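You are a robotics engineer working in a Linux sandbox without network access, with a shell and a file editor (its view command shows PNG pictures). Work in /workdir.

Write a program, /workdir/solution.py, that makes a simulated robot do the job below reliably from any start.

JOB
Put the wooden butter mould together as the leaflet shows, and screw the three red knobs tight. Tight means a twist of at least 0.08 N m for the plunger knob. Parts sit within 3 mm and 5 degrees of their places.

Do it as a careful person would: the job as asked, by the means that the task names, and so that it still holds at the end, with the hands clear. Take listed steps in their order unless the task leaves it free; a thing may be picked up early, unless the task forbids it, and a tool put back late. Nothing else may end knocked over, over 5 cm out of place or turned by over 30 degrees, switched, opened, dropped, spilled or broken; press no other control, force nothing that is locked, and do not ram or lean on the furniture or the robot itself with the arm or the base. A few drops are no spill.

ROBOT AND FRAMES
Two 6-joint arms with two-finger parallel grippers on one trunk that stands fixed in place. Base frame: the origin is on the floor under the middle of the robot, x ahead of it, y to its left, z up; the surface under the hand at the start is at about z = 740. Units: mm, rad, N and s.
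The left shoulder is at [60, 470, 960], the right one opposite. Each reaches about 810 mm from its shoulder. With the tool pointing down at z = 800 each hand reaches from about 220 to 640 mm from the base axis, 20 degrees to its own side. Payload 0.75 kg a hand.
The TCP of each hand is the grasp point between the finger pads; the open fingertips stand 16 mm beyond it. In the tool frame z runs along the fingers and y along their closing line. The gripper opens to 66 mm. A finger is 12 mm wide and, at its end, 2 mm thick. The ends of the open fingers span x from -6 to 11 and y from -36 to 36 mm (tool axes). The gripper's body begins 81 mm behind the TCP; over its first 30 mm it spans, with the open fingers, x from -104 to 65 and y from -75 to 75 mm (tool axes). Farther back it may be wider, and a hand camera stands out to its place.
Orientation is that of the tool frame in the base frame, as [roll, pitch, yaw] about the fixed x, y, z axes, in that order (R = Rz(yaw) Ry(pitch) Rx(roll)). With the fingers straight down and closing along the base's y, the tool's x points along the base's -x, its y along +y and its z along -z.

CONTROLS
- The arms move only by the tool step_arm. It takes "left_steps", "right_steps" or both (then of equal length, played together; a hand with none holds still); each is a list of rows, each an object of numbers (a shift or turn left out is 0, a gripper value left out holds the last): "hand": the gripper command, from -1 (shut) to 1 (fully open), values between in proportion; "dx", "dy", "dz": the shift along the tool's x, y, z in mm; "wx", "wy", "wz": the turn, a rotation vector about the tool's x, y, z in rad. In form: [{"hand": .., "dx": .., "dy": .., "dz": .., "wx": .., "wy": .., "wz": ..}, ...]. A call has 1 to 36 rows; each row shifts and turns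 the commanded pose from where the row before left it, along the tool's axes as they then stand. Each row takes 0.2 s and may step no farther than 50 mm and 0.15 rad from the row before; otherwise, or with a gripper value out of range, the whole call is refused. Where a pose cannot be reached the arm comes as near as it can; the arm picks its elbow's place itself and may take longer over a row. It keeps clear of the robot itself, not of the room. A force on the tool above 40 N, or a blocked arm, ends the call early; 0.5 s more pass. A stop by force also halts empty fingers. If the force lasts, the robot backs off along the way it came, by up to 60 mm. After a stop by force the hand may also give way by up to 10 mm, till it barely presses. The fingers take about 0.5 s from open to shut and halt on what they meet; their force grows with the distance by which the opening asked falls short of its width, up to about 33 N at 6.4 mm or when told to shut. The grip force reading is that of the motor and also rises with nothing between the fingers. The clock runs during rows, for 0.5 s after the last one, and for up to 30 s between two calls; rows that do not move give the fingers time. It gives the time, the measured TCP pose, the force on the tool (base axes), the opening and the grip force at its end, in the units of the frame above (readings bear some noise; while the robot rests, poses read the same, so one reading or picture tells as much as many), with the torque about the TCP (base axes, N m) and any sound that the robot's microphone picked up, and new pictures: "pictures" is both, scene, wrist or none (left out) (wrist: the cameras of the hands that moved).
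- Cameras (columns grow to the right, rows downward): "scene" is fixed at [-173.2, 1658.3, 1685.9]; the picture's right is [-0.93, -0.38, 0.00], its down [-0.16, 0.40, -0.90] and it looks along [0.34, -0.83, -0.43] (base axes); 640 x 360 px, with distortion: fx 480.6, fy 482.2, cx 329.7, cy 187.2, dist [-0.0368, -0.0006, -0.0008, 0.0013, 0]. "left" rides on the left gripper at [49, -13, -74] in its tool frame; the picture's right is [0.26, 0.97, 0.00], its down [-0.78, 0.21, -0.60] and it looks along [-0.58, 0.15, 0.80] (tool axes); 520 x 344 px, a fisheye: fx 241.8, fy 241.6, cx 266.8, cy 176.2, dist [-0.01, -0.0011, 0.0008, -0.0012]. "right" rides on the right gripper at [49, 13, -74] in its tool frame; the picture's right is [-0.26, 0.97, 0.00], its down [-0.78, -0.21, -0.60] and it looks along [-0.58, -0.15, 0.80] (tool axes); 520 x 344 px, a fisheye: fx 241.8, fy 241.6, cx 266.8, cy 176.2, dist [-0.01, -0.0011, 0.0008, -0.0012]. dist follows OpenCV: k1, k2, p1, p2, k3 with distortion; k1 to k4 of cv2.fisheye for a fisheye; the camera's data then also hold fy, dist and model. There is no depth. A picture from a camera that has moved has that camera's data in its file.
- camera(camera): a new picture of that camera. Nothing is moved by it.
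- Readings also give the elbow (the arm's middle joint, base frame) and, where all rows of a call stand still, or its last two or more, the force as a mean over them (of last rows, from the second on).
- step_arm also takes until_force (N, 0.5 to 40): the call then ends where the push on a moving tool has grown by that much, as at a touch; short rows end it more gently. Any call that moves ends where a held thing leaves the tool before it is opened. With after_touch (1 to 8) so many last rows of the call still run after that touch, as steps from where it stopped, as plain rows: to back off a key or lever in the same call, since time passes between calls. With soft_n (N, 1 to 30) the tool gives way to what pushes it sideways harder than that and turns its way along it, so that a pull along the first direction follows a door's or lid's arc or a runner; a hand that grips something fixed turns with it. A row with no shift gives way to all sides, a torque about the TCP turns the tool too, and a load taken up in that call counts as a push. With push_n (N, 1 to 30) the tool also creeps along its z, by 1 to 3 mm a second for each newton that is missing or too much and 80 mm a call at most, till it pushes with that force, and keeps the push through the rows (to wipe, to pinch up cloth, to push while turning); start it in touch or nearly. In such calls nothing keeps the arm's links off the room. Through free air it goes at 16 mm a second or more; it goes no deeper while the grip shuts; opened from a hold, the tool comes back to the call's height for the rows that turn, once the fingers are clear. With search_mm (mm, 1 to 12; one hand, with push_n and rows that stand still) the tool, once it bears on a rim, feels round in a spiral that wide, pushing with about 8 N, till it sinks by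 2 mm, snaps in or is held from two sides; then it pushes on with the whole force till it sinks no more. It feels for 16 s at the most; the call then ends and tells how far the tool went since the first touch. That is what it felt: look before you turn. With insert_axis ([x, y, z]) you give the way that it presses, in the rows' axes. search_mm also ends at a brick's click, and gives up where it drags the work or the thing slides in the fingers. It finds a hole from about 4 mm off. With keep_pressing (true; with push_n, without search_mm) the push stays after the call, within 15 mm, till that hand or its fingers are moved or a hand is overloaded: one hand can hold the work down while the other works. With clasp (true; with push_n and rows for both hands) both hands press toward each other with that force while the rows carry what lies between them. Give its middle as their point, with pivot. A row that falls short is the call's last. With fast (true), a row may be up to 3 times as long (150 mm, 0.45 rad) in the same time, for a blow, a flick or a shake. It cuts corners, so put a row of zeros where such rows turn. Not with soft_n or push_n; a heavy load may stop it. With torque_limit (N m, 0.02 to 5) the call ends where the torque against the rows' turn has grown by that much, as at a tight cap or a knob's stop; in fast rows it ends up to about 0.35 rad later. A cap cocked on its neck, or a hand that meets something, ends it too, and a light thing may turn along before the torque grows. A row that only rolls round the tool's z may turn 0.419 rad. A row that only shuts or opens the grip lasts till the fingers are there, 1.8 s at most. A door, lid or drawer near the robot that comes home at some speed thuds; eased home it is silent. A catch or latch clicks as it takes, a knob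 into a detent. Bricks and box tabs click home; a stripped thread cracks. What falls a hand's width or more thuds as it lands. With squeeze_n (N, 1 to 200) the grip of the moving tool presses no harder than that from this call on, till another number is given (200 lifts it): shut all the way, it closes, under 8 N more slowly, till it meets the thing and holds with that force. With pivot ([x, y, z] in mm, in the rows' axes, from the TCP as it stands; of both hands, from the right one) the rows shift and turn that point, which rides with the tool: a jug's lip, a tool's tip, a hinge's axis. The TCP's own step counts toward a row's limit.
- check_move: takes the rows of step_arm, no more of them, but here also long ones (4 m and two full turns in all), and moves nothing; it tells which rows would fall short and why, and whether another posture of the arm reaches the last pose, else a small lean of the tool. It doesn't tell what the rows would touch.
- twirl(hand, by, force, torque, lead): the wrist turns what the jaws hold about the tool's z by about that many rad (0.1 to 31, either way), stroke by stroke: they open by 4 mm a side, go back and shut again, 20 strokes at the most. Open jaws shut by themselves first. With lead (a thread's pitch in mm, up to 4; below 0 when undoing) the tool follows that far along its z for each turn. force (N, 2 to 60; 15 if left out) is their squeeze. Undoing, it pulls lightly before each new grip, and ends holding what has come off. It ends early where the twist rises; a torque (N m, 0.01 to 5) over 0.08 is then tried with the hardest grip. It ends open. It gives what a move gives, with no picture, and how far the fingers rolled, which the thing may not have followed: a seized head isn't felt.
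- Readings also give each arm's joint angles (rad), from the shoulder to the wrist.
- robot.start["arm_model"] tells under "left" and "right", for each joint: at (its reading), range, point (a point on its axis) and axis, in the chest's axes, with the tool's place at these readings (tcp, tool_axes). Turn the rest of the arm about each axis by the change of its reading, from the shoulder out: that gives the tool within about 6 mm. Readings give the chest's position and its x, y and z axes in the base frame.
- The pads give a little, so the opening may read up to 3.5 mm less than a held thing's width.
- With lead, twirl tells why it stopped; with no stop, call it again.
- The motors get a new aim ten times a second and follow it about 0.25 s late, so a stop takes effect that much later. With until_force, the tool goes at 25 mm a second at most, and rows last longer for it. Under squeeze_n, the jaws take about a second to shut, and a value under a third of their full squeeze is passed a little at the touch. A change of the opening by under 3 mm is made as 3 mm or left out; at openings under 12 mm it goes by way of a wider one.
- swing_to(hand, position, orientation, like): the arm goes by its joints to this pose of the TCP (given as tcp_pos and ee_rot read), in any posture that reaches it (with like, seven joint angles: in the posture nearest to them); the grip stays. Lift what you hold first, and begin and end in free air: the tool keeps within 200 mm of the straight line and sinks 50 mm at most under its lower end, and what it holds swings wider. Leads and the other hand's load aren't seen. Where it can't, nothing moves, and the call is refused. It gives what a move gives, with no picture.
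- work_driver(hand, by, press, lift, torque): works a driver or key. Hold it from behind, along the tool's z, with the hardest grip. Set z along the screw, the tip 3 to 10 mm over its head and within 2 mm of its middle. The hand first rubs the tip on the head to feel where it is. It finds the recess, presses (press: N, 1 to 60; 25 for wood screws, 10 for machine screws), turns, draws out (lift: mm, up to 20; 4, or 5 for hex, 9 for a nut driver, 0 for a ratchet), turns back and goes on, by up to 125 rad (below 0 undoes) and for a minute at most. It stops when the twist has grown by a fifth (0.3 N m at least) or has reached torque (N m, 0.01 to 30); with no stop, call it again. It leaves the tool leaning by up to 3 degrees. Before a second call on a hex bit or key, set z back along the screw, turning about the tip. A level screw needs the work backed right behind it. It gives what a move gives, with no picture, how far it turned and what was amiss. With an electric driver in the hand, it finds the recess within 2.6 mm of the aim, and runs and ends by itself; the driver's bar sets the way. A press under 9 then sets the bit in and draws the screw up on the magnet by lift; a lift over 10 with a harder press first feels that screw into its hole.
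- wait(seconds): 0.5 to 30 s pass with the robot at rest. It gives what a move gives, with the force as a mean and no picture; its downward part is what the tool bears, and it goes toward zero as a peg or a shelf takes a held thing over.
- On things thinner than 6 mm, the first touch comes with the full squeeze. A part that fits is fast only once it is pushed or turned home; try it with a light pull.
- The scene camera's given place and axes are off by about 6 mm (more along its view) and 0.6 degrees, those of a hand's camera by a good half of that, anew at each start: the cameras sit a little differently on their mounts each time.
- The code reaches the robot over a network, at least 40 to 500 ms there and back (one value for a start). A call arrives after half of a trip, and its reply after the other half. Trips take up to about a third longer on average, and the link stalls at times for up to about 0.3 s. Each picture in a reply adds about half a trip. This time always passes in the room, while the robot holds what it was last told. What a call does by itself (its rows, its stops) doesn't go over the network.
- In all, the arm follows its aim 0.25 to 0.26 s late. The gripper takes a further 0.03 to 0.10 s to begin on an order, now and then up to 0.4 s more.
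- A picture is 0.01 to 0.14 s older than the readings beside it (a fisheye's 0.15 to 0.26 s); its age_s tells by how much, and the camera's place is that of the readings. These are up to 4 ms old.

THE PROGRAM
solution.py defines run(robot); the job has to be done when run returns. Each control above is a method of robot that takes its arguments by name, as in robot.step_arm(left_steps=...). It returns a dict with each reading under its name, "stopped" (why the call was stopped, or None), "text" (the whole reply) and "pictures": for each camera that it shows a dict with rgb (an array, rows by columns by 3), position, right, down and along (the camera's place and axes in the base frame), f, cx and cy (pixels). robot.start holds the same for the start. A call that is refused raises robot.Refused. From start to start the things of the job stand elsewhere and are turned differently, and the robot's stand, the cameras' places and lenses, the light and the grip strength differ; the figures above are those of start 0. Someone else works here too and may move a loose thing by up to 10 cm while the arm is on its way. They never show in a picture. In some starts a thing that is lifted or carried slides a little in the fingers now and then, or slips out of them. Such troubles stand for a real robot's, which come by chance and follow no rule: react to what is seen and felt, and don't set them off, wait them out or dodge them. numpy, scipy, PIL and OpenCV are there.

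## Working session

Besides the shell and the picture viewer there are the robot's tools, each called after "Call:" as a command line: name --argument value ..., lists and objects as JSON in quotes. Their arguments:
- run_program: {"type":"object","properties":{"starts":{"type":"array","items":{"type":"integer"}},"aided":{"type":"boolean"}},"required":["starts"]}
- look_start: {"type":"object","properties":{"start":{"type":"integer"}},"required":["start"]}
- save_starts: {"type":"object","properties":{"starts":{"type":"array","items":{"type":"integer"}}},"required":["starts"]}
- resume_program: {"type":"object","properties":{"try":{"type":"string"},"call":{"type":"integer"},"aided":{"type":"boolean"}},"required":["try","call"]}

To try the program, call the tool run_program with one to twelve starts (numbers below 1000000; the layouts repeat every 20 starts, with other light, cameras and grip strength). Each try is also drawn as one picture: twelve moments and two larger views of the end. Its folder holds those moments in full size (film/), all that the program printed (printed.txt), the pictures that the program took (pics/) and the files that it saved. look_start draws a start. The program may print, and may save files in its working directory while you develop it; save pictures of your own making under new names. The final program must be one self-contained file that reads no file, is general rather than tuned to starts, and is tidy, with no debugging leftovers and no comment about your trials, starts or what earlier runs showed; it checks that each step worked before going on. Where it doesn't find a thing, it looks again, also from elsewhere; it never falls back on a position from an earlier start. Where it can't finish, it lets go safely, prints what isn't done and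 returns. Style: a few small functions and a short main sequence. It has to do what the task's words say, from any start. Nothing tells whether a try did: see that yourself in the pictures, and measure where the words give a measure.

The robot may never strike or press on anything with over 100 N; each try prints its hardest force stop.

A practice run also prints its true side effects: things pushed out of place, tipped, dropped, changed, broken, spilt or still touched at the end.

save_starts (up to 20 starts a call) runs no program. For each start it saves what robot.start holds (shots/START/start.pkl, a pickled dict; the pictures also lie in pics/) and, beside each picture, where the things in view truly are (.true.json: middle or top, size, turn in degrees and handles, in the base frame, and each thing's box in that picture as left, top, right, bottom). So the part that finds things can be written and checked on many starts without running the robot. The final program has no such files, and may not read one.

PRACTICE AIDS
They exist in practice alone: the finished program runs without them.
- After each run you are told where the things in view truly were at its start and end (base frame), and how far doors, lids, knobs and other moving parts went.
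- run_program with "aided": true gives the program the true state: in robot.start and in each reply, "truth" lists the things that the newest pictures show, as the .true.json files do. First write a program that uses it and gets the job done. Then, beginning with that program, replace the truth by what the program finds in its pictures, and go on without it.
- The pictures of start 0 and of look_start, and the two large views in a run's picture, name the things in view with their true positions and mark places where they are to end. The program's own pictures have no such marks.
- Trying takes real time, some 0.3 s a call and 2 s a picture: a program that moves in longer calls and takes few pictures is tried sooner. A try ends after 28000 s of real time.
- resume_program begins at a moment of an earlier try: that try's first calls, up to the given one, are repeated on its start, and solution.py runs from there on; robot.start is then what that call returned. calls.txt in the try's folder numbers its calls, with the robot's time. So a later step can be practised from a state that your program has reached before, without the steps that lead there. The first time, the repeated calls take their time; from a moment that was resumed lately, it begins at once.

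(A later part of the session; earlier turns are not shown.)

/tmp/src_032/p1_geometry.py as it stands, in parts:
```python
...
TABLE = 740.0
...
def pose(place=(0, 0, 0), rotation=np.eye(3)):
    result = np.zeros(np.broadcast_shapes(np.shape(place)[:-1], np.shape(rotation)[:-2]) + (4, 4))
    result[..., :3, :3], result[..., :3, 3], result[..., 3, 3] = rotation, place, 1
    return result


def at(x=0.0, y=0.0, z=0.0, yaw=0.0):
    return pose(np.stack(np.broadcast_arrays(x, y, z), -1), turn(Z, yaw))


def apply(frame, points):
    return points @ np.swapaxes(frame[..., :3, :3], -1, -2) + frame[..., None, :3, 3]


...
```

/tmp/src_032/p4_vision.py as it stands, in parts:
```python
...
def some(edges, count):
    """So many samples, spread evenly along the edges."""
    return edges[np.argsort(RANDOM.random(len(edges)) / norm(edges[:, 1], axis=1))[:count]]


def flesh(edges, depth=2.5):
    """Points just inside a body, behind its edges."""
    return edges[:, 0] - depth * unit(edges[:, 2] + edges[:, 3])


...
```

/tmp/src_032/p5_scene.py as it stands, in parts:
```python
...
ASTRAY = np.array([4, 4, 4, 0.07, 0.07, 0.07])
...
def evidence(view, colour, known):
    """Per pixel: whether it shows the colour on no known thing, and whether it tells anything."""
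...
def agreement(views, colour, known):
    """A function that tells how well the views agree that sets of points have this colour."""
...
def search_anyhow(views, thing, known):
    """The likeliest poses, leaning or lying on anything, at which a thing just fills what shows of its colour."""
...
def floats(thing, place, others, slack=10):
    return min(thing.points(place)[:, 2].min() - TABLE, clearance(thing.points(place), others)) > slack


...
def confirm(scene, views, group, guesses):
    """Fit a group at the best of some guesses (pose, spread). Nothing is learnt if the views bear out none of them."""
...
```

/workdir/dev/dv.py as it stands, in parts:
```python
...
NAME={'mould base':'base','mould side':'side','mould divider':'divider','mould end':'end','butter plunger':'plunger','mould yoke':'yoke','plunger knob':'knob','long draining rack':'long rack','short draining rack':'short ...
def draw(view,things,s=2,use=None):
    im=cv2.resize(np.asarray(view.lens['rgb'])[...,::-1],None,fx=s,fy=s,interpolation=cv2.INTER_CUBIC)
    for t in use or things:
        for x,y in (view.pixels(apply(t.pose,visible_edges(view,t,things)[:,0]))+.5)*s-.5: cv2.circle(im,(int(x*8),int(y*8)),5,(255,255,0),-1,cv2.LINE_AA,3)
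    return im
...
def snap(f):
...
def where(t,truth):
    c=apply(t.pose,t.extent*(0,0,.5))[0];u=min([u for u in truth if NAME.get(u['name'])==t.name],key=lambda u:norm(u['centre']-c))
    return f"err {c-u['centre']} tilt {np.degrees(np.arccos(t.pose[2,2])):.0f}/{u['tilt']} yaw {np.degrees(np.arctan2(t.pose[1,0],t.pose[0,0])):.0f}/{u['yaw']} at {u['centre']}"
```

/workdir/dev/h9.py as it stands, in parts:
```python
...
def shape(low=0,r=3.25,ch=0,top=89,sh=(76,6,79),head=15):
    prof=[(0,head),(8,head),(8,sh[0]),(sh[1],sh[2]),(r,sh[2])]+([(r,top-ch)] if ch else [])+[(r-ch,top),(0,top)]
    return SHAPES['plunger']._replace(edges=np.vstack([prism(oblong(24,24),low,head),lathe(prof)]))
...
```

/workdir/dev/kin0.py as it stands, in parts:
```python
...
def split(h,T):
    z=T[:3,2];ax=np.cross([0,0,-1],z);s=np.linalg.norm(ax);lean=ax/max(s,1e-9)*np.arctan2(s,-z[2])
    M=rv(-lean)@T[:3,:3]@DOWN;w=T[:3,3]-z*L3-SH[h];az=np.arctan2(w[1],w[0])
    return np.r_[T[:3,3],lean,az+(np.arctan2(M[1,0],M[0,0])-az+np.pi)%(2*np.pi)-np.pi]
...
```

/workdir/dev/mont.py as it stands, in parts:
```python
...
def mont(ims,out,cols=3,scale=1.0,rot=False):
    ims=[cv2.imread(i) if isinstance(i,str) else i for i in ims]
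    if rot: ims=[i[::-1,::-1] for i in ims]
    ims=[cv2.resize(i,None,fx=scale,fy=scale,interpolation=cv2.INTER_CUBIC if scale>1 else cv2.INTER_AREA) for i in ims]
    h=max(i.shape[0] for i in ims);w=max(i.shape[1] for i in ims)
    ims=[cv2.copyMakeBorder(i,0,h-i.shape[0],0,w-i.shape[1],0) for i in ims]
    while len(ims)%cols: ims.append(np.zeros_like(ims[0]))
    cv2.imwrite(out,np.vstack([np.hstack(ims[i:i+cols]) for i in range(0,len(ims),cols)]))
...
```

View /workdir/runs/032_start911/film.png

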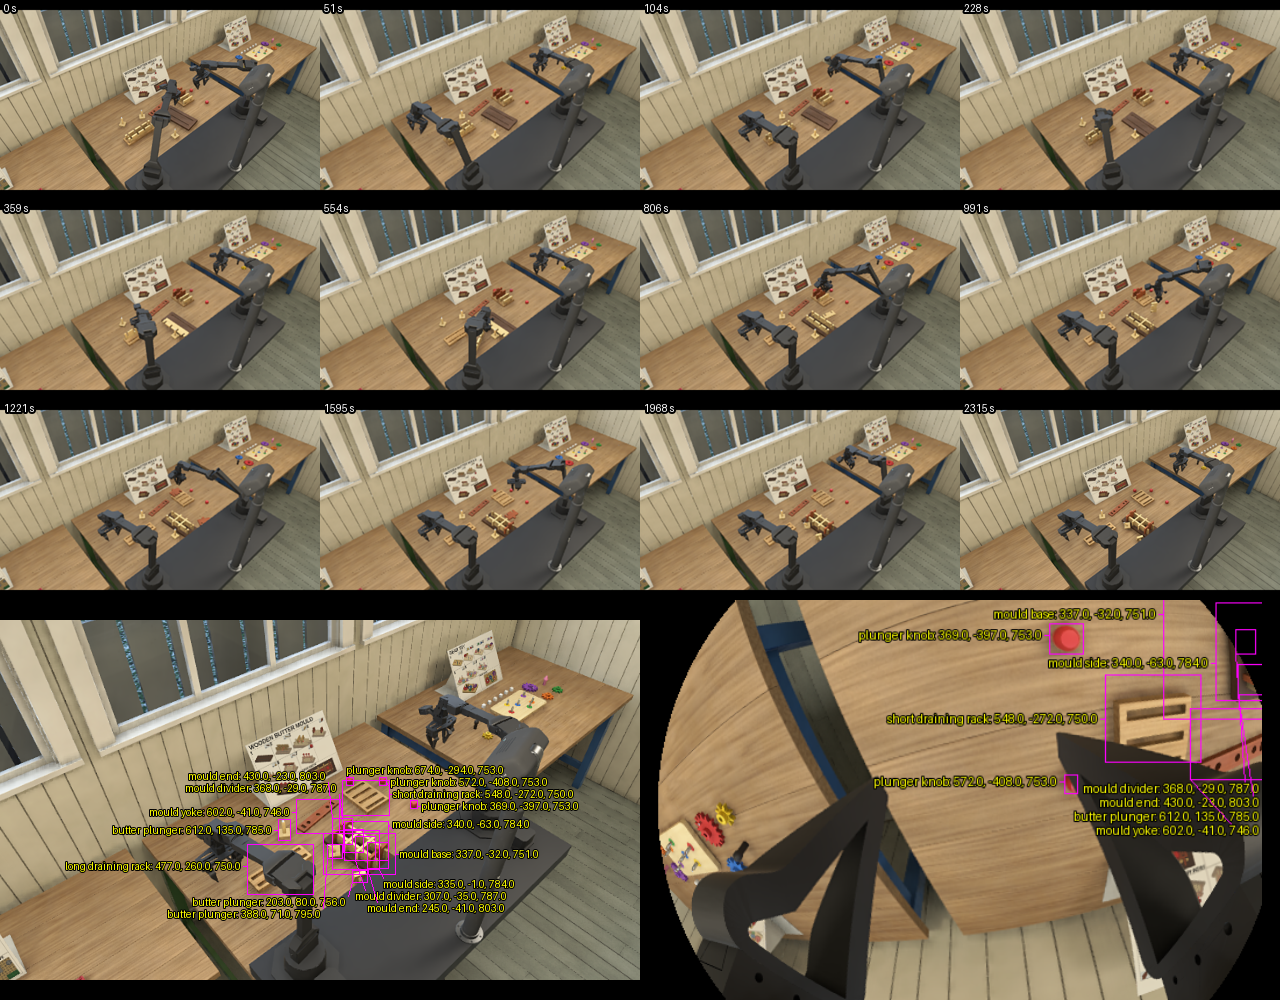

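```bash
cd /workdir; ls runs/032_start911 | grep snap | tail -15; grep -v "^\[[0-9]* t[0-9]*\]       *[ml] " runs/032_start911/trace.txt | awk -F'[][ ]' '$2>1090' | grep -v "  look" | cut -c1-190 | head -90
```

```text
snap_0873_adv.pkl
snap_0904_adv.pkl
snap_0951_adv.pkl
snap_1000_adv.pkl
snap_1000_id_end.pkl
snap_1025_adv.pkl
snap_1025_id_end.pkl
snap_1057_adv.pkl
snap_1100_adv.pkl
snap_1147_adv.pkl
snap_1147_id_plunger.pkl
snap_1191_id_plunger.pkl
snap_1299_id_plunger.pkl
snap_1322_id_plunger.pkl
snap_1435_id_plunger.pkl
[1096 t1681]   eased -0.2 in 15 Fz 3.7 [ 0.75  0.51 -0.19  0.46  0.23  0.13]
[1096 t1681] release end
[1100 t1686] advance end
[1100 t1686]   sits end True [   1.02    1.29   -0.63    0.24    1.16 -179.58] [ 0.35  0.96 -0.63  0.75 -0.09  0.43]
[1100 t1686] advance plunger
[1100 t1686] take ('plunger', 'left', array([275.47,  70.93, 740.  ]), 'tilt', 0, 'goal', array([268.57, -37.66, 763.  ]))
[1120 t1715]   eased 0.4 in 10 Fz 3.0 [-0.04 -0.19  0.4  -0.03  0.16 -0.39]
[1121 t1716]   took 14.5 [ 0.19  0.    0.4  -0.    0.03 -0.  ]
[1125 t1724] PRINT Trying again: FORCED DROP -130.
[1125 t1724] release plunger
[1128 t1728] locate plunger
[1147 t1757] identify plunger
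[1147 t1757]   identified 41.87277580779317
[1147 t1757]   located plunger [ 249.17   60.28  763.23 -103.71   17.06  128.07]
[1147 t1757] advance plunger
[1147 t1757] take ('plunger', 'left', array([643.38, 307.74, 740.  ]), 'tilt', 5, 'goal', array([268.55, -37.67, 763.  ]))
[1164 t1796]   eased -6.3 in 11 Fz 2.1 [-3.53  2.21 -6.58 -0.09  0.9   0.55]
[1165 t1797]   took 14.6 [ 3.75 -0.   -6.33 -0.    0.9   0.  ]
[1169 t1806] PRINT Trying again: FORCED DROP -130.
[1169 t1806] release plunger
[1172 t1810] locate plunger
[1191 t1839] identify plunger
[1191 t1839]   identified 0
[1299 t2008] identify plunger
[1299 t2008]   identified 0
[1322 t2079] identify plunger
[1322 t2079]   identified 0
[1435 t2277] identify plunger
[1435 t2277]   identified 0
[1435 t2277] PRINT Stopped, as the plunger cannot be found. Not done: fit the next plunger, fit the next plunger, fit the next plunger, fit the next yoke, fit the next knob, fit the next kno
[1440 t2315] END
[1440 t2315] cpu 572.788459404
```

```bash
cd /workdir; ls runs/032_start911/ov_1[1-2]*.jpg | tr '\n' ' ' | sed 's/runs.032_start911.//g'; cat dev/mont.py; cat dev/i7.py; cat dev/i6.py; cat dev/dv.py | head -60
```

```text
ov_1100.jpg ov_1110.jpg ov_1135.jpg ov_1141.jpg ov_1147.jpg ov_1153.jpg ov_1179.jpg ov_1185.jpg ov_1191.jpg ov_1287.jpg ov_1293.jpg ov_1299.jpg import sys,cv2,numpy as np
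def mont(ims,out,cols=3,scale=1.0,rot=False):
    ims=[cv2.imread(i) if isinstance(i,str) else i for i in ims]
    if rot: ims=[i[::-1,::-1] for i in ims]
    ims=[cv2.resize(i,None,fx=scale,fy=scale,interpolation=cv2.INTER_CUBIC if scale>1 else cv2.INTER_AREA) for i in ims]
    h=max(i.shape[0] for i in ims);w=max(i.shape[1] for i in ims)
    ims=[cv2.copyMakeBorder(i,0,h-i.shape[0],0,w-i.shape[1],0) for i in ims]
    while len(ims)%cols: ims.append(np.zeros_like(ims[0]))
    cv2.imwrite(out,np.vstack([np.hstack(ims[i:i+cols]) for i in range(0,len(ims),cols)]))
if __name__=='__main__':
    mont(sys.argv[4:],'/workdir/dev/m.png',int(sys.argv[1]),float(sys.argv[2]),int(sys.argv[3]))
"identify offline, listing each guess' outcome"
from dv import *
import prog
s,v,t,tr=snap(sys.argv[1])
cred=prog.credible;L=[]
def c2(*a): r=cred(*a);L.append((int(r),np.round(a,2)));return r
prog.credible=c2
bo=Scene.best_of
def b2(self,attempt,cases):
    def a2(*c):
        L.clear();r=attempt(*c)
        if sum(l[0] for l in L)>=1: print(round(r,1),where(t,tr).split(' at ')[0],' '.join(str(l[1][:3]) for l in L[:4]))
        return r
    return bo(self,a2,cases)
Scene.best_of=b2
for seed in range(int(sys.argv[2]) if len(sys.argv)>2 else 1):
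    s,v,t,tr=snap(sys.argv[1]);print(identify(s,v,t),where(t,tr))
mont([draw(w,s.things,1,[t]) for w in v[-3:]],'m.png',3,1,True)
"identify offline on snapshots, terse"
from dv import *
for f in sys.argv[1:]:
    s,v,t,tr=snap(f);t0=time.time();r=identify(s,v,t)
    print(f[-36:].split('start')[-1],len(v),r,round(time.time()-t0),where(t,tr).split(' at ')[0],flush=True)
import os;os.environ['OMP_NUM_THREADS']=os.environ['OPENBLAS_NUM_THREADS']='1'
import prog,pickle,sys,time,glob
from prog import *
from mont import mont
np.set_printoptions(precision=2,suppress=True,linewidth=170)
NAME={'mould base':'base','mould side':'side','mould divider':'divider','mould end':'end','butter plunger':'plunger','mould yoke':'yoke','plunger knob':'knob','long draining rack':'long rack','short draining rack':'short rack'}
def draw(view,things,s=2,use=None):
    im=cv2.resize(np.asarray(view.lens['rgb'])[...,::-1],None,fx=s,fy=s,interpolation=cv2.INTER_CUBIC)
    for t in use or things:
        for x,y in (view.pixels(apply(t.pose,visible_edges(view,t,things)[:,0]))+.5)*s-.5: cv2.circle(im,(int(x*8),int(y*8)),5,(255,255,0),-1,cv2.LINE_AA,3)
    return im
def err(t,truth):
    c=[u for u in truth if NAME.get(u['name'])==t.name]
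    if not c:return np.full(3,np.nan)
    u=min(c,key=lambda u:norm(u['centre'][:2]-t.pose[:2,3]));p=360/t.shape.symmetry
    return np.r_[t.pose[:2,3]-u['centre'][:2],0 if t.name=='knob' else (np.degrees(np.arctan2(t.pose[1,0],t.pose[0,0]))-u['yaw']+p/2)%p-p/2]

def snap(f):
    class U(pickle.Unpickler):
        def persistent_load(s,n): return getattr(prog,n,None)
    a=U(open(f,'rb')).load();s=a[0];s.__dict__.setdefault("impasses",0)
    for t in s.things+s.fixtures:
        n=Thing(t.name,t.local);t.__dict__={**n.__dict__,**t.__dict__,'shape':n.shape,'boxes':n.boxes,'extent':n.extent}
    for v in a[1] if isinstance(a[1],list) else []:
        d=dict(v.__dict__);v.__init__(v.arm,v.lens);v.__dict__.update(d);v.sort_colours(s.table_colour[v.arm])
    return a
def where(t,truth):
    c=apply(t.pose,t.extent*(0,0,.5))[0];u=min([u for u in truth if NAME.get(u['name'])==t.name],key=lambda u:norm(u['centre']-c))
    return f"err {c-u['centre']} tilt {np.degrees(np.arccos(t.pose[2,2])):.0f}/{u['tilt']} yaw {np.degrees(np.arctan2(t.pose[1,0],t.pose[0,0])):.0f}/{u['yaw']} at {u['centre']}"
```

```bash
cd /workdir; cat src/p5_scene.py
```

```text
# ---------------------------------------------------------------------------------------------
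# What is known of the table

ASTRAY = np.array([4, 4, 4, 0.07, 0.07, 0.07])


class Thing:
    """A thing whose local pose is given from the hand that holds it, or else in the base frame."""

    def __init__(self, name, local, support=None, shape=None):
        self.name, self.local, self.support, self.hand = name, local, support, None
        self.shape = shape or SHAPES[name]
        self.boxes = np.array(self.shape.boxes, float).reshape(-1, 2, 3)
        self.extent = self.boxes[:, 1].max(0, initial=0)
        self.place, self.play = local, flat(1, 1 / 80)
        self.pinch, self.lost = None, True

    @property
    def pose(self):
        return self.hand.tool @ self.local if self.hand else self.local

    @property
    def middle(self):
        return apply(self.pose, self.extent * Z / 2)[0]

    @property
    def upright(self):
        return self.pose[2, 2] > 0.98

    def points(self, place):
        return apply(place, self.shape.edges[:, 0])

    def correct(self, step):
        self.local = moved(self.local, step)


class Scene:
    """A Kalman filter over the arms' errors and the things' poses."""

    FIT_NOISE = np.diag([0.12] * 3 + [0.0015] * 3) ** 2

    def __init__(self, robot):
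        self.arms = [Arm(robot, "left", 1), Arm(robot, "right", -1)]
        self.things, self.fixtures = [], [Thing("trunk", at(z=TABLE))]
        self.rows, self.covariance, self.table_colour = {}, np.zeros((0, 0)), {}
        self.working, self.impasses = self.arms[1], 0
        for arm in self.arms:
            self.enter(arm, arm.SPREAD)

    def enter(self, item, spread):
        self.rows[item] = len(self.covariance) + np.arange(len(spread))
        self.covariance = np.pad(self.covariance, (0, len(spread)))
        self.forget(self.rows[item], spread)

    def forget(self, rows, spread):
        self.covariance[rows] = self.covariance[:, rows] = 0
        self.covariance[rows, rows] = np.square(spread)

    def add(self, name, local, support=None):
        self.things.append(Thing(name, local, support))
        self.enter(self.things[-1], np.zeros(6))
        return self.things[-1]

    @property
    def base(self):
        return self.named("base")[0]

    def named(self, *names):
        return [thing for thing in self.things if thing.name in names]

    def group(self, thing):
        """A thing and all that it bears."""
        return [thing] + [other for other in self.things if other.support is thing]

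    def known(self, *but):
        return [thing for thing in self.things if thing not in but and not thing.lost]

    def obstacles(self, *but):
        return [thing for thing in self.things + self.fixtures if thing not in but and not thing.hand]

    def loosen(self, things, spread, centre=None):
        """Allow for the things having moved as one, turning about centre or about the first of them."""
        root = np.zeros((len(self.covariance), 6))
        for thing in things:
            root[self.rows[thing]] = lever(things[0].local[:3, 3] if centre is None else centre, thing.local) * spread
        self.covariance += root @ root.T

    def pin(self, thing, play):
        """Take a thing to be in its place on its support, but for some play."""
        thing.local = thing.support.local @ thing.place
        rows, source = self.rows[thing], self.rows[thing.support]
        link = lever(thing.support.local[:3, 3], thing.local)
        self.covariance[rows] = link @ self.covariance[source]
        self.covariance[:, rows] = self.covariance[:, source] @ link.T
        self.loosen([thing], play * thing.play)

    def remember(self):
        places = [(thing.local, thing.lost) for thing in self.things]
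        return deepcopy((self.covariance, [arm.errors for arm in self.arms], places))

    def recall(self, memory):
        self.covariance, errors, places = deepcopy(memory)
        for arm, error in zip(self.arms, errors):
            arm.errors = error
        for thing, place in zip(self.things, places):
            thing.local, thing.lost = place

    def best_of(self, attempt, cases):
        """Make an attempt for each case, and keep only what the best-scoring one learnt. Gives its score, or 0."""
        best, before = 0, self.remember()
        outcome = before
        for case in cases:
            if (score := attempt(*case)) > best:
                best, outcome = score, self.remember()
            self.recall(before)
        self.recall(outcome)
        return best

    def open_view(self, view):
        """The arm's play is new in each posture."""
        view.arm.errors[18:] = 0
        self.forget(self.rows[view.arm][18:], view.arm.SPREAD[18:])

    def sensitivity(self, view, thing):
        """The frame of the thing's local pose from the camera, and how the state shifts the thing as seen."""
        def outer(errors):
            return inv(moved(arm.mount, errors[12:18]) if thing.hand else arm.camera_for(view.joints, errors))

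        arm, slope = view.arm, np.zeros((6, len(self.covariance)))
        nudged = np.array([outer(arm.errors + nudge) for nudge in 1e-6 * np.eye(len(arm.errors))])
        slope[:, self.rows[arm]] = gap(thing.local, inv(outer(arm.errors)) @ nudged @ thing.local).T / 1e-6
        slope[:, self.rows[thing]] = np.eye(6)
        return outer(arm.errors), slope

    def measure(self, view, thing, least=0.15):
        """Fit a thing in a view and learn from it. Gives how much bears it out: 0 if absent, None if out of sight."""
        if len(visible_edges(view, thing, self.things)) < 25:
            return None
        prior, (outer, slope) = thing.local, self.sensitivity(view, thing)
        before = slope @ self.covariance @ slope.T + self.FIT_NOISE
        group = self.group(thing)
        start = rough_fit(view, outer, {part: visible_edges(view, part, self.things) for part in group}, before)
        put_group(group, start)
        edges = some(visible_edges(view, thing, self.things), 400)
        put_group(group, prior)
        if len(edges) < 25:
            return None
        step, information, amount, matched, weakest = fine_fit(view, outer, prior, start, edges, before)
        put_group(group, moved(prior, step))
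        samples = colour_samples(view, thing, self.things)
        put_group(group, prior)
        coloured = (samples.sum() + 3) / (len(samples) + 5)
        if not credible(matched, weakest, coloured, step @ inv(before) @ step, least):
            return 0
        gain = self.covariance @ slope.T @ inv(before)
        self.covariance -= gain @ (before - inv(inv(before) + information)) @ gain.T
        self.covariance = (self.covariance + self.covariance.T) / 2
        for item, rows in self.rows.items():
            item.correct(gain[rows] @ step)
        return amount * (matched - 0.4) * coloured


def credible(matched, weakest, coloured, strain, least):
    return matched > 0.5 and weakest > least and coloured > 0.35 and strain < 40


def find_camera(scene, arm, picture):
    """Learn how the camera sits on the hand from the outline of the fingers."""
    view = View(arm, {**picture, "rgb": np.maximum(picture["rgb"], 52)}, mask_fingers=False)
    view.colours["black"] = view.image[..., 0] < 75
    fingers = Thing("fingers", pose(), shape=fingers_shape(arm.opening))
    fingers.hand = arm
    scene.enter(fingers, np.zeros(6))
    return scene.measure(view, fingers)


def evidence(view, colour, known):
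    """Per pixel: whether it shows the colour on no known thing, and whether it tells anything."""
    alike, unlike = np.zeros((2, *view.free.shape), np.uint8)
    for thing in known:
        for corners in thing.boxes if thing.shape.colour == colour or thing.extent[2] > 25 else ():
            points = grid(*np.linspace(*corners, 3).T)
            view.paint(alike if thing.shape.colour == colour else unlike, apply(thing.pose, points))
    alike, unlike = [cv2.dilate(mask, np.ones((5, 5))) > 0 for mask in (alike, unlike)]
    shown = view.colours[colour] & view.free & ~alike
    return np.dstack([shown, shown | view.free & ~alike & ~unlike])


def agreement(views, colour, known):
    """A function that tells how well the views agree that sets of points have this colour."""
    maps = [evidence(view, colour, known) for view in views]

    def share(points):
        counts = sum(shown[view.index(view.pixels(points))].mean(-2) for view, shown in zip(views, maps))
        return counts[..., 0] / (counts[..., 1] + 0.7)

    return share


def table_points(*heights):
    return grid(range(190, 860, 7), range(-570, 680, 7), np.add(heights, TABLE))


def likely_spots(share, count, spots):
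    odds = share(spots[:, None]) ** 6 + 1e-12
    return RANDOM.choice(spots, count, p=odds / odds.sum())


def search(views, group, known, rest):
    """The pose on the table at which a group of things, lying as rest says, explains its colours best."""
    parts = {}
    for thing in group:
        if thing.shape.colour != "any":
            points = flesh(some(thing.shape.edges, 20 + 40 // len(group)))
            parts.setdefault(thing.shape.colour, []).extend(apply(inv(group[0].pose) @ thing.pose, points))
    tests = [(agreement(views, colour, known), np.array(points)) for colour, points in parts.items()]
    share, body = tests[0][0], apply(rest, tests[0][1])
    height = np.percentile(body[:, 2], 30)
    x, y, _ = likely_spots(share, 1200, table_points(height)).T
    anchor = RANDOM.choice(body[np.argsort(abs(body[:, 2] - height))[:25]], 1200) * RANDOM.random((1200, 1))
    poses = at(x, y, TABLE, RANDOM.uniform(0, 2 * np.pi, 1200)) @ at(-anchor[:, 0], -anchor[:, 1]) @ rest
    return evolve(lambda poses: sum(share(apply(poses, points)) for share, points in tests),
                  poses, np.diag(flat(1, 1 / norm(body[:, :2], axis=1).max())), (18, 12, 7, 4, 2))


def search_anyhow(views, thing, known):
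    """The likeliest poses, leaning or lying on anything, at which a thing just fills what shows of its colour."""
    share, edges = agreement(views, thing.shape.colour, known), some(thing.shape.edges, 100)
    inside, outside, half = flesh(edges, 2), flesh(edges, -3), thing.extent * (1, 1, 0.5)
    root = np.diag(np.r_[1, 1, 1, 1 / np.sqrt(half @ half - half ** 2)])

    def score(poses):
        points = apply(poses, inside)
        return share(points) - 0.6 * share(apply(poses, outside)) - 0.02 * np.maximum(0, TABLE - points[..., 2].min(-1))

    def move(poses, steps):
        return poses @ at(z=half[2]) @ moved(pose(), steps) @ at(z=-half[2])

    found, space = [], table_points(6, 26, 45, 70, 90, 112)
    nearest_first = space[norm((space - thing.middle)[:, :2], axis=1).argsort()]
    for count in 1000, 4000, 16000, None, None:
        spots = likely_spots(share, 2000, nearest_first[:count])
        poses = pose(spots, Rotation.from_quat(RANDOM.normal(size=(len(spots), 4))).as_matrix()) @ at(z=-half[2])
        best = evolve(score, poses, root, np.geomspace(14, 3, 10), move)
        found += [evolve(score, move(best, np.r_[0, 0, 0, np.pi * flip])[None], root, np.geomspace(5, 0.7, 7), move)
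                  for flip in (0 * X, X, Y)]
    return sorted(found, key=score, reverse=True)


def floats(thing, place, others, slack=10):
    return min(thing.points(place)[:, 2].min() - TABLE, clearance(thing.points(place), others)) > slack


def landed(thing, others):
    """The pose in which a thing meets something if it falls straight down."""
    place = thing.pose
    while floats(thing, place, others, 2):
        place = at(z=-2) @ place
    return place


def doubles(scene, thing):
    """Whether a thing has been fitted onto another of its kind."""
    return any(norm(other.middle - thing.middle) < 9 for other in scene.named(thing.name)
               if other is not thing and not other.lost)


def put_group(group, place):
    change = place @ inv(group[0].local)
    for thing in group:
        thing.local = change @ thing.local


def confirm(scene, views, group, guesses):
    """Fit a group at the best of some guesses (pose, spread). Nothing is learnt if the views bear out none of them."""
    def attempt(place, spread):
        put_group(group, place)
        scene.loosen(group, spread)
        near, fits = [view for view in views if norm(place[:3, 3] - view.camera[:3, 3]) < 480], []
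        sizes = {view: len(visible_edges(view, group[0], scene.obstacles(*group))) for view in near}
        for view in sorted(near, key=lambda view: -sizes[view] * RANDOM.uniform(0.55, 1)):
            scene.open_view(view)
            fits += [fit for thing in group if (fit := scene.measure(view, thing)) is not None]
        if len(fits) < 3 * fits.count(0) + 2 or doubles(scene, group[0]):
            return 0
        return sum(fits) * (1 + 0.12 * place[2, 2]) * 0.97 ** np.count_nonzero(spread)

    found = scene.best_of(attempt, guesses)
    for thing in group:
        thing.lost &= not found
    return found


def orient(scene, views, knob):
    """A knob looks much alike from all sides, so try all ways in which it may rest."""
    turns = [turn(Z, yaw) @ turn(rest) for rest in (0 * X, *knob.shape.rests) for yaw in np.arange(8) * np.pi / 4]
    places = pose(knob.middle, turns) @ at(z=-knob.extent[2] / 2)
    confirm(scene, views, [knob], [(knob.pose, ASTRAY)] + [(place, np.array([4, 4, 2, 0, 0, 0.3])) for place in places])
    reverses(views, knob)


def find_leaflet(scene, views):
    """The leaflet stands where its white sheet shows, with bare table just outside its foot."""
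    share = agreement(views, "white", [])
    sheet = grid([0], np.linspace(-204, 204, 9), (6, 12, 18, 60, 120, 200)) @ turn(Y, -0.35)
    outside = np.vstack([grid([-8], np.linspace(-200, 200, 9), [0]), grid((0, 15), (-222, 222), [0])])
    x, y, _ = likely_spots(share, 1500, table_points(3)).T
    poses = at(x, y, TABLE, np.arctan2(y, x) + RANDOM.uniform(-0.6, 0.6, len(x)))
    place = evolve(lambda poses: share(apply(poses, sheet)) - 0.5 * share(apply(poses, outside)),
                   poses, np.diag(flat(1, 0.005)), np.geomspace(30, 2, 8))
    scene.fixtures.append(Thing("leaflet", place @ at(100)))


def stock(scene):
    """Enter the things of the job, as groups that stand together, the larger of a colour first."""
    scene.add("base", pose())
    for name, plates in RACKS.items():
        rack = scene.add(name, pose())
        for y, kind in plates.items():
            scene.loosen([scene.add(kind, at(0, y, 8), rack)], flat(1, 0.01))
    for name in ["yoke"] + ["plunger"] * 3 + ["knob"] * 3:
        scene.add(name, pose())
    return [scene.group(thing) for thing in scene.things if not thing.support]


def tipped(thing, rotation):
    """The pose of a thing that is turned from upright and touches a level surface."""
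    place = pose(rotation=turn(rotation))
    return at(z=-thing.points(place)[:, 2].min()) @ place


def standing_guesses(scene, views, group):
    """Poses, with their spreads, at which a group may stand on the table."""
    place = search(views, group, scene.known(*group), pose())
    return [(place @ at(yaw=yaw), flat(12, 12 / group[0].extent[0])) for yaw in (0, np.pi)[:len(group)]]


def guesses(scene, views, group):
    """The same, and for a single part also the poses into which it may have fallen."""
    thing, known, found = group[0], scene.known(*group), standing_guesses(scene, views, group)
    if thing.shape.rests:
        found += [(search(views, group, known, tipped(thing, rest)), found[0][1]) for rest in thing.shape.rests]
        seats = [seat_poses(scene, seat)[0] for seat in LEAFLET if seat.kind == thing.name]
        on_twin = search_anyhow(views, thing, [other for other in known if other.name != thing.name])[:3]
        for places in seats, on_twin, [landed(thing, known), *search_anyhow(views, thing, known)]:
            found += [(place, ASTRAY) for place in places if not floats(thing, place, known)][:8]
    return found


def hole_votes(view, face):
    """How plainly a view shows a dark hole (above 0) or none (below 0) in the underside of a knob with this pose."""
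    sight = apply(inv(face), view.camera[:3, 3])[0]
    rim, middle = [view.index(view.pixels(apply(face, circle(radius)))) for radius in (7.5, 2)]
    darkness = np.median(view.logs[rim][:, 0]) - view.logs[middle][:, 0].min()
    clear = view.free[middle].all() and view.colours["red"][rim].mean() > 0.5
    return clear * np.clip(darkness / 0.25 - 1, -1, 2) * max(0, -unit(sight)[2] - 0.15) / (sight @ sight)


def reverses(views, knob):
    """Turn a knob's pose end for end if the views show its hole at the other end. Tells whether they do."""
    other = knob.pose @ pose(knob.extent * Z, turn(X, np.pi))
    if wrong := sum(hole_votes(view, other) - hole_votes(view, knob.pose) for view in views) > 0:
        knob.local = other
    return wrong


def identify(scene, views, thing):
    """Find a thing in the views, with all that it stands with. A plate may also have left its rack."""
    group = scene.group(thing.support or thing)
    found = confirm(scene, views, group, guesses(scene, views, group))
    if not thing.support or thing.support.name not in RACKS:
        return found
    if found and confirm(scene, views, [thing], [(thing.pose, ASTRAY / 4)]):
        return True
    if found := confirm(scene, views, [thing], guesses(scene, views, [thing])):
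        thing.support = None
    return found


def fit_all(scene, views, groups):
    """Find each group in turn. Gives how well the views bear them out."""
    scores = {}
    for group in groups:
        found = standing_guesses(scene, views, group)
        put_group(group, found[0][0])
        score = confirm(scene, views, group, found)
        for thing in group:
            thing.lost, scores[thing] = False, score / len(group)
    for thing, score in scores.items():
        thing.lost = not score
    return 1 + sum(scores.values())


def map_table(scene, views):
    """Find all things in the first views. As this also calibrates the arms, the best of several goes is kept."""
    for arm in scene.arms:
        scene.table_colour[arm] = np.median(np.vstack([view.table_samples() for view in views if view.arm is arm]), 0)
    for view in views:
        view.sort_colours(scene.table_colour[view.arm])
    scene.best_of(fit_all, [(scene, views, stock(scene))] * 4)
    find_leaflet(scene, views)
```

```bash
cd /workdir/dev; python3 - <<'E'
from dv import *
s,v,t,tr=snap('../runs/032_start911/snap_1191_id_plunger.pkl')
print([ (u['centre'],u['tilt'],u['yaw']) for u in tr if 'plunger'==NAME.get(u['name'])], t.pose[:3,3])
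mont([draw(w,s.things,1,[t]) for w in v[-3:]],'m.png',2,1.5,True)
E
```

```text
[([216.0, 74.0, 771.0], 79, -20.0), ([612.0, 135.0, 785.0], 0, -123.0), ([388.0, 71.0, 795.0], 31, 43.0)] [380.57  70.46 867.7 ]
```

View /workdir/dev/m.png

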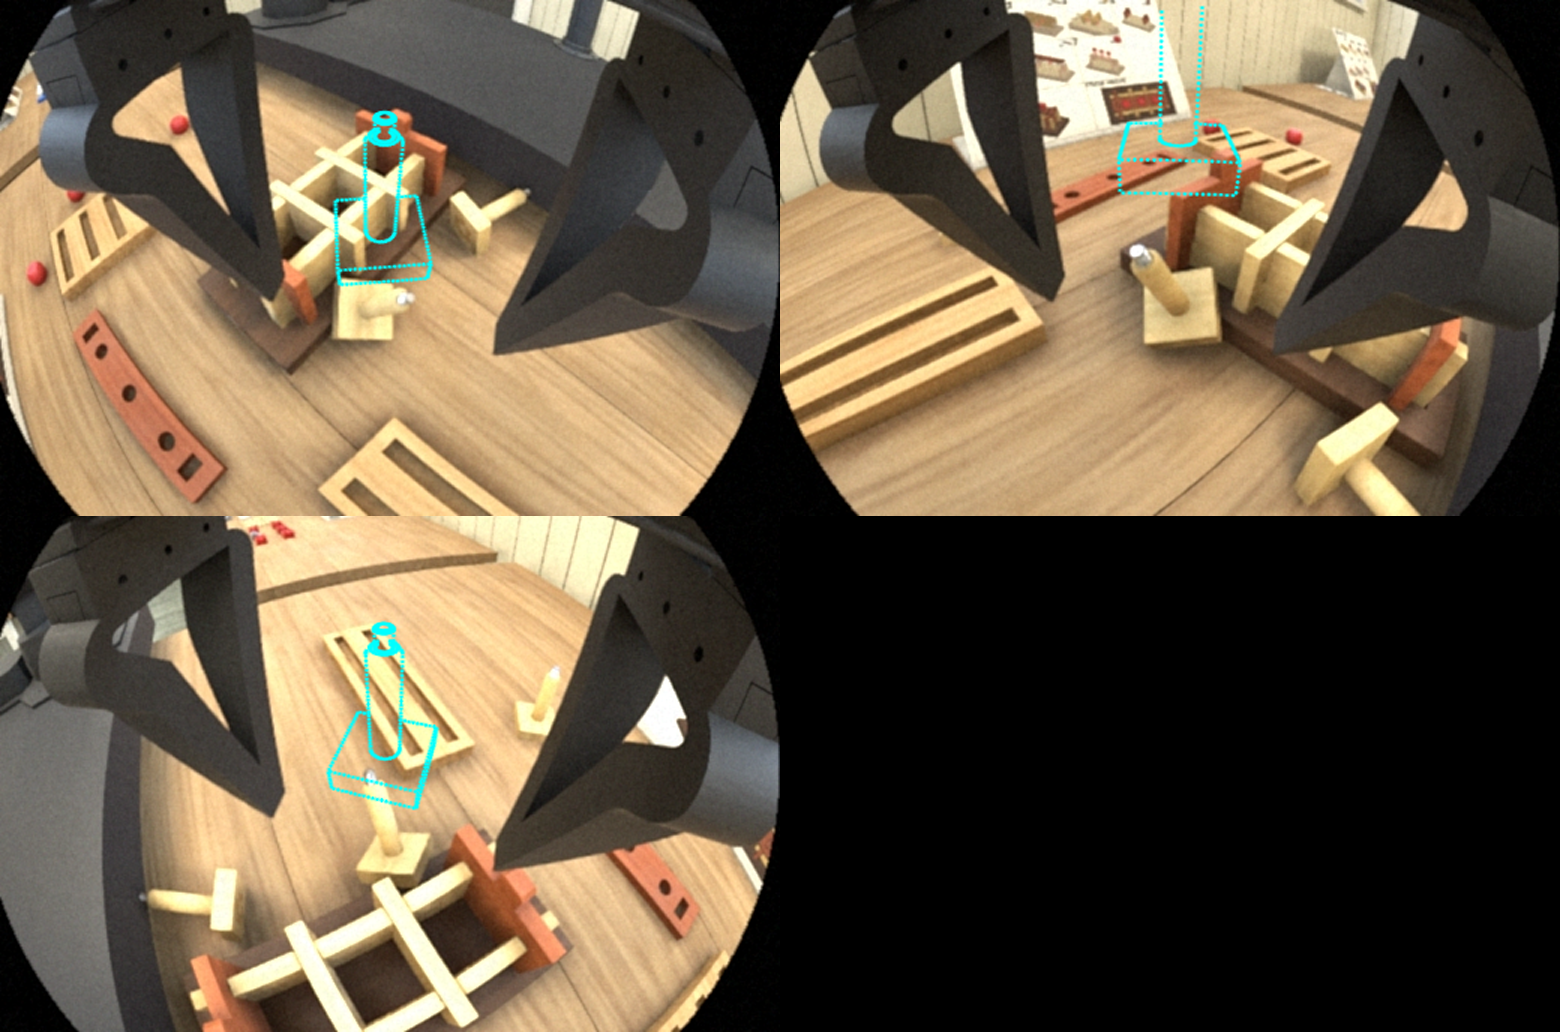

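```bash
cd /workdir/dev; cat > a1.py <<'E'
from dv import *
s,v,t,tr=snap(sys.argv[1])
known=s.known(t)
for k in range(2):
    t0=time.time();f=search_anyhow(v,t,known);print(time.time()-t0)
    for p in f[:8]:
        t.local=p;print(where(t,tr).split(' at')[0],floats(t,p,known))
ims=[]
for w in v[-3:]:
    e=evidence(w,t.shape.colour,known)
    im=np.asarray(w.lens['rgb'])[...,::-1].copy()//2
    im[e[...,0]]=(0,255,255);im[~e[...,1]]//=3
    ims.append(im)
mont(ims,'m.png',2,1.4,True)
E
python3 a1.py ../runs/032_start911/snap_1191_id_plunger.pkl; grep -n "def evolve" -A16 ../src/*.py | cut -d- -f3-; grep -n "def flesh" -A8 ../src/*.py | cut -d- -f3-
```

```text
4.7678141593933105
err [ 48.3  114.95 -35.64] tilt 97/31 yaw -156/43.0 False
err [  9.38 -24.38   1.48] tilt 150/31 yaw 95/43.0 False
err [  9.24 -21.81  -0.16] tilt 152/31 yaw 70/43.0 False
err [ 10.05 -23.65  -0.09] tilt 152/31 yaw 109/43.0 False
err [ 46.2  131.21 -33.87] tilt 99/31 yaw 99/43.0 False
err [ 48.83 128.13 -36.22] tilt 95/31 yaw -145/43.0 False
err [  9.06 -22.38   0.87] tilt 152/31 yaw -176/43.0 False
err [  7.01 -28.74   9.24] tilt 24/31 yaw -99/43.0 False
3.746567726135254
err [ 66.79 183.52 -25.6 ] tilt 108/31 yaw -130/43.0 False
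err [ 12.26 -22.83  -0.87] tilt 155/31 yaw -92/43.0 False
err [  9.66 -23.62   1.64] tilt 147/31 yaw -93/43.0 False
err [ 10.43 -22.54   0.91] tilt 152/31 yaw -54/43.0 False
err [-8.17  6.69  5.54] tilt 173/31 yaw -64/43.0 True
err [ 65.43 182.9  -21.57] tilt 74/31 yaw -159/43.0 False
err [  5.89 -27.82  12.64] tilt 25/31 yaw 82/43.0 False
err [-7.1   7.79 -7.42] tilt 11/31 yaw -51/43.0 False
../src/p4_vision.py:122:def evolve(score, poses, root, scales, move=moved):
    """The best pose that breeding finds; root turns unit noise into steps."""
    for scale in scales:
        best = poses[np.argsort(-score(poses))[:20]]
        steps = scale * RANDOM.normal(size=(15 * len(best), 6)) @ root.T
        poses = np.concatenate([best, move(np.repeat(best, 15, 0), steps)])
    return poses[score(poses).argmax()]


def likeness(view, thing, edges):
    """A function that scores poses of a thing, given from the camera, by its edges and colour."""
    normals = view.lines(inv(view.camera) @ thing.pose, edges)[1]
    direction = np.rint(np.arctan2(normals[:, 1], normals[:, 0]) * 8 / np.pi).astype(int) % 8
    colour, steel = np.where(view.free, view.colours[thing.shape.colour], 0.7), flesh(edges)[:, 2] > thing.shape.steel

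    def score(poses):
        on, inside = [view.index(view.project(apply(poses, points))) for points in (edges[:, 0], flesh(edges))]
../src/p4_vision.py:88:def flesh(edges, depth=2.5):
    """Points just inside a body, behind its edges."""
    return edges[:, 0] - depth * unit(edges[:, 2] + edges[:, 3])


def hidden(eye, points, things, margin=-0.35):
    """Which points have one of the things between them and the eye."""
    result = np.zeros(len(points), bool)
    for thing in things:
```

View /workdir/dev/m.png

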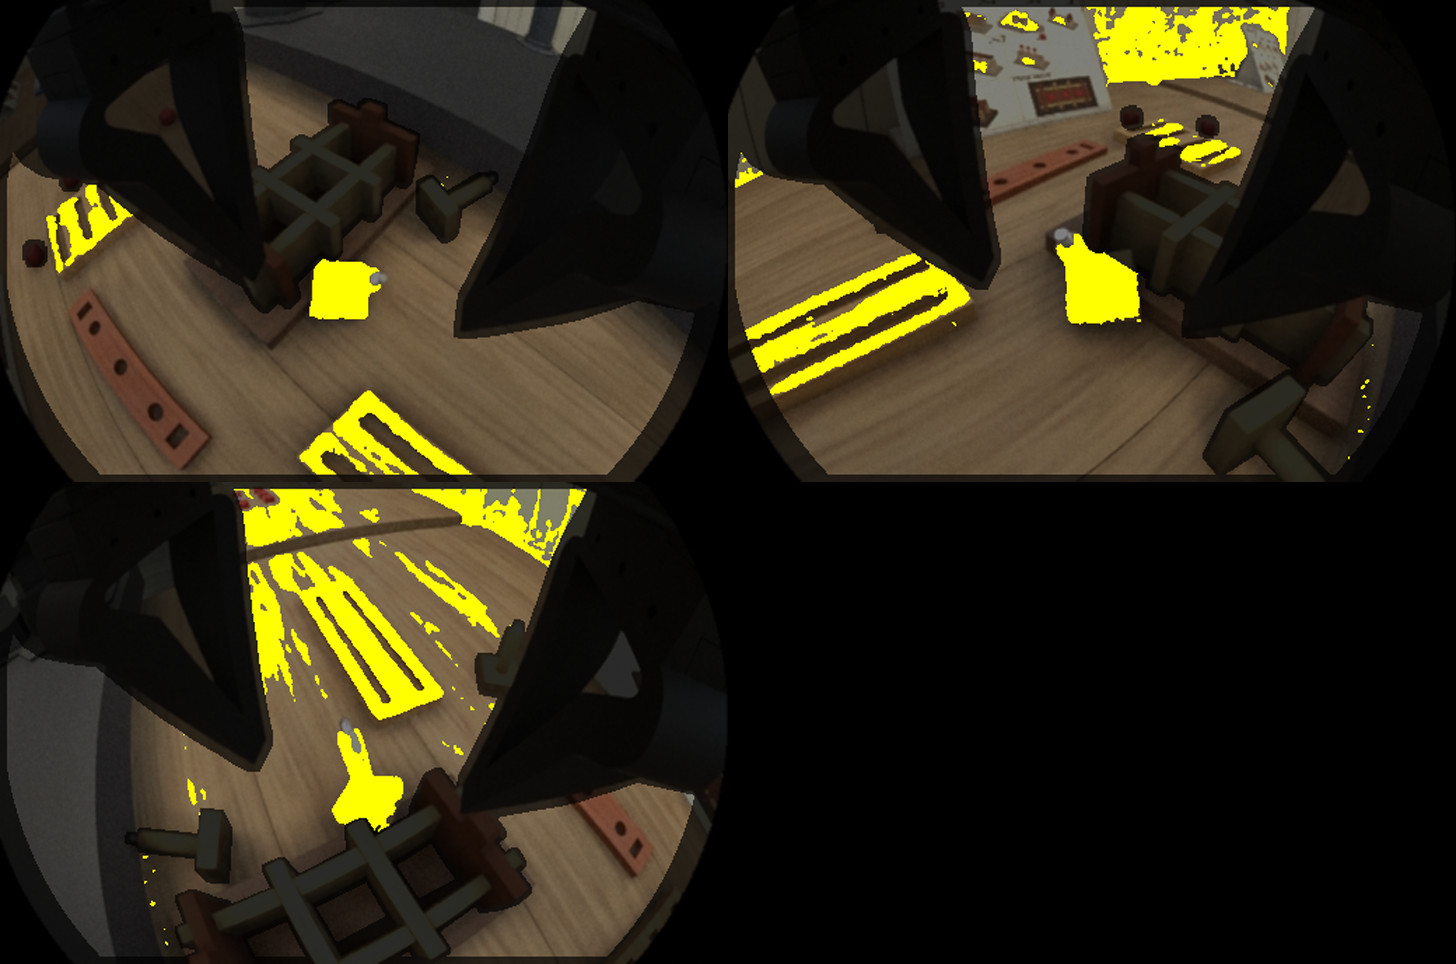

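```bash
cd /workdir/dev; ls ../runs/*/snap_*_id_*.pkl | sed 's/.*_id_//' | sort | uniq -c; python3 - <<'E'
from dv import *
s,v,t,tr=snap('../runs/032_start911/snap_1191_id_plunger.pkl')
u=[u for u in tr if 'plunger'==NAME.get(u['name'])][-1];print(u)
known=s.known(t)
share, edges = agreement(v, t.shape.colour, known), some(t.shape.edges, 100)
inside, outside, half = flesh(edges, 2), flesh(edges, -3), t.extent * (1, 1, 0.5)
print(np.histogram(edges[:,0,2],[0,1,13,20,70,80,100])[0])
def score(poses):
    points = apply(poses, inside)
    return share(points) - 0.6 * share(apply(poses, outside)) - 0.02 * np.maximum(0, TABLE - points[..., 2].min(-1))
R=Rotation.random(20000).as_matrix();R=R[abs(np.degrees(np.arccos(R[:,2,2]))-31)<5]
P=pose(np.array(u['centre']),R)@at(z=-half[2]);sc=score(P);print(sc.max());p=P[sc.argmax()]
print([round(float(score(q)),2) for q in search_anyhow(v,t,known)])
print(confirm(s,v,[t],[(p,ASTRAY)]),where(t,tr),score(t.pose))
E
```

```text
    101 base.pkl
     33 divider.pkl
     37 end.pkl
    124 knob.pkl
      5 long rack.pkl
     61 plunger.pkl
     42 side.pkl
     55 yoke.pkl
{'name': 'butter plunger', 'centre': [388.0, 71.0, 795.0], 'size': [48.0, 48.0, 89.0], 'yaw': 43.0, 'tilt': 31, 'foot_top_z': [739.0, 850.0]}
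[ 7  0 14 47 17 15]
0.33578387126894704
[0.38, 0.39, 0.38, 0.34, 0.33, 0.37, 0.35, 0.34, 0.36, 0.34, 0.34, 0.29, 0.38, 0.24, 0.35]
0 err [ -6.91   1.15 117.17] tilt 2/31 yaw -131/43.0 at [388.0, 71.0, 795.0] 0.17580566167107461
```

```bash
cd /workdir; for f in runs/*/trace.txt; do d=$(dirname $f); grep -B400 "identified" $f | grep "identify \|identified" | paste - - | awk -v d=$d '{gsub(/\[/,"",$1); if ($NF=="0") printf "%s/snap_%04d_id_%s.pkl\n", d, $1, $4}'; done | while read f; do [ -f "$f" ] && echo $f; done | sed 's/runs.//;s/snap_//;s/.pkl//' | tr '\n' ' ' | cut -c1-3000; sed -n 1,121p src/p4_vision.py
```

```text
032_start911/1191_id_plunger 032_start911/1299_id_plunger 032_start911/1322_id_plunger 032_start911/1435_id_plunger 
# ---------------------------------------------------------------------------------------------
# Pictures

class View:
    """A picture from a hand's camera, with the posture in which it was taken."""

    def __init__(self, arm, picture, mask_fingers=True):
        self.arm, self.joints, self.lens = arm, arm.joints, picture
        self.image = cv2.GaussianBlur(np.asarray(picture["rgb"], np.float32), (0, 0), 0.6)
        self.logs = np.log(cv2.GaussianBlur(self.image, (0, 0), 1) + 6)
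        rows, columns = np.indices(self.image.shape[:2])
        blind = np.uint8(np.hypot(columns - picture["cx"], rows - picture["cy"]) > 255)
        blind[[0, -1]] = blind[:, [0, -1]] = 1
        for side, z in product((1, -1), range(15, -80, -5)) if mask_fingers else ():
            self.paint(blind, apply(arm.tool, finger_points(arm.opening, side, (z, z - 5))))
        self.free = cv2.dilate(blind, np.ones((9, 9))) == 0
        self.colours = {}

    @property
    def camera(self):
        return self.arm.camera_for(self.joints, self.arm.errors)

    def project(self, points):
        """The pixels of points given in the camera's frame."""
        radius = np.maximum(np.hypot(points[..., 0], points[..., 1]), 1e-9)
        angle = np.arctan2(radius, points[..., 2])
        scale = angle * np.polyval([*self.lens["dist"][::-1], 1], np.minimum(angle, 1.5) ** 2) / radius
        focus, centre = (self.lens["f"], self.lens["fy"]), (self.lens["cx"], self.lens["cy"])
        return points[..., :2] * scale[..., None] * focus + centre

    def pixels(self, points):
        return self.project(apply(inv(self.camera), points))

    def index(self, pixels):
        column, row = np.moveaxis(np.rint(pixels).astype(int), -1, 0)
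        return np.clip(row, 0, self.free.shape[0] - 1), np.clip(column, 0, self.free.shape[1] - 1)

    def paint(self, mask, points):
        cv2.fillConvexPoly(mask, cv2.convexHull(np.rint(self.pixels(points)).astype(np.int32)), 1)

    def table_samples(self):
        where = self.index(self.pixels(grid(range(240, 700, 12), range(-480, 600, 12), [TABLE])))
        return self.logs[where][self.free[where]]

    def sort_colours(self, table):
        """Mark each material by its hue beside the table's, in a way that shade hardly changes."""
        red, green, blue = np.moveaxis(self.logs - table, -1, 0)
        yellow = green - blue
        hue = red - green - 0.55 * yellow
        self.colours = {"pale": (hue < -0.033) & (abs(yellow - 0.11) < 0.21), "dark": (hue > 0.045) & (hue < 0.19),
                        "russet": (hue > 0.19) & (hue < 0.52), "red": hue > 0.52,
                        "white": (yellow < -0.17) & (hue < 0.1) & (green > -0.2), "any": self.free}
        return self

    @cached_property
    def slopes(self):
        """How much of an edge, from 0 to 1, lies across each of eight directions near each pixel."""
        across, down = cv2.Sobel(self.logs, -1, 1, 0), cv2.Sobel(self.logs, -1, 0, 1)
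        xx, xy, yy = [(a * b).sum(2) for a, b in ((across, across), (across, down), (down, down))]
        squares = [c * c * xx + 2 * c * s * xy + s * s * yy for c, s, _ in circle(1, 16)[:8].tolist()]
        return np.array([cv2.GaussianBlur(np.sqrt(np.clip(square, 0, 1)), (0, 0), 1.3) for square in squares])

    def lines(self, frame, edges):
        """The pixel, normal and length in the picture of edge samples whose frame is given from the camera."""
        pixels = self.project(apply(frame, edges[:, 0]))
        run = self.project(apply(frame, edges[:, 0] + edges[:, 1])) - pixels
        return pixels, unit(run)[:, ::-1] * (-1, 1), norm(run, axis=1)

    def crossings(self, pixels, normals, reach):
        """The offsets and strengths of the picture's edges along each normal."""
        offsets, along = np.arange(-reach - 1, reach + 1.1, 0.5), normals[:, None, ::-1] * (1, -1)
        spots = pixels[:, None] + offsets[:, None] * normals[:, None]
        profile = np.mean([cv2.remap(self.image, np.float32(spots + shift * along), None, cv2.INTER_CUBIC,
                                     borderMode=cv2.BORDER_REPLICATE) for shift in (-1.2, 0, 1.2)], 0)
        slope = norm(profile[:, 4:] - profile[:, :-4], axis=2)
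        before, here, after = slope[:, :-2], slope[:, 1:-1], slope[:, 2:]
        peak = (here > before) & (here >= after)
        contrast = (here / (norm(profile[:, 3:-3], axis=2) + 40)) ** 2
        return (offsets[3:-3] + peak * 0.25 * (before - after) / np.minimum(before - 2 * here + after, -1e-6),
                peak * contrast / (contrast + 0.07 ** 2))


def some(edges, count):
    """So many samples, spread evenly along the edges."""
    return edges[np.argsort(RANDOM.random(len(edges)) / norm(edges[:, 1], axis=1))[:count]]


def flesh(edges, depth=2.5):
    """Points just inside a body, behind its edges."""
    return edges[:, 0] - depth * unit(edges[:, 2] + edges[:, 3])


def hidden(eye, points, things, margin=-0.35):
    """Which points have one of the things between them and the eye."""
    result = np.zeros(len(points), bool)
    for thing in things:
        start = apply(inv(thing.pose), points)
        way = unit(apply(inv(thing.pose), eye) - start) + 1e-9
        low, high = [(corner - start[:, None]) / way[:, None]
                     for corner in (thing.boxes[:, 0] - margin, thing.boxes[:, 1] + margin)]
        result |= (np.maximum(low, high).min(2) > np.maximum(np.minimum(low, high).max(2), 1)).any(1)
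    return result


def visible_edges(view, thing, things):
    edges, eye = thing.shape.edges, view.camera[:3, 3]
    facing = np.einsum("nij,nj->ni", edges[:, 2:], apply(inv(thing.pose), eye) - edges[:, 0]) > 0
    sharp = (edges[:, 2] * edges[:, 3]).sum(1) < 0.75
    edges = edges[facing.any(1) & (sharp | ~facing.all(1))]
    edges = edges[view.free[view.index(view.pixels(apply(thing.pose, edges[:, 0])))]]
    return edges[~hidden(eye, apply(thing.pose, edges[:, 0]), things)]


def colour_samples(view, thing, things):
    """Whether the picture has the thing's colour, at points where the thing should be in plain sight."""
    inner = flesh(some(visible_edges(view, thing, things), 300))
    points, others = apply(thing.pose, inner), [other for other in things if other is not thing]
    samples = view.colours[thing.shape.colour][view.index(view.pixels(points))] != (inner[:, 2] > thing.shape.steel)
    return samples[~hidden(view.camera[:3, 3], points, others, 2)]
```

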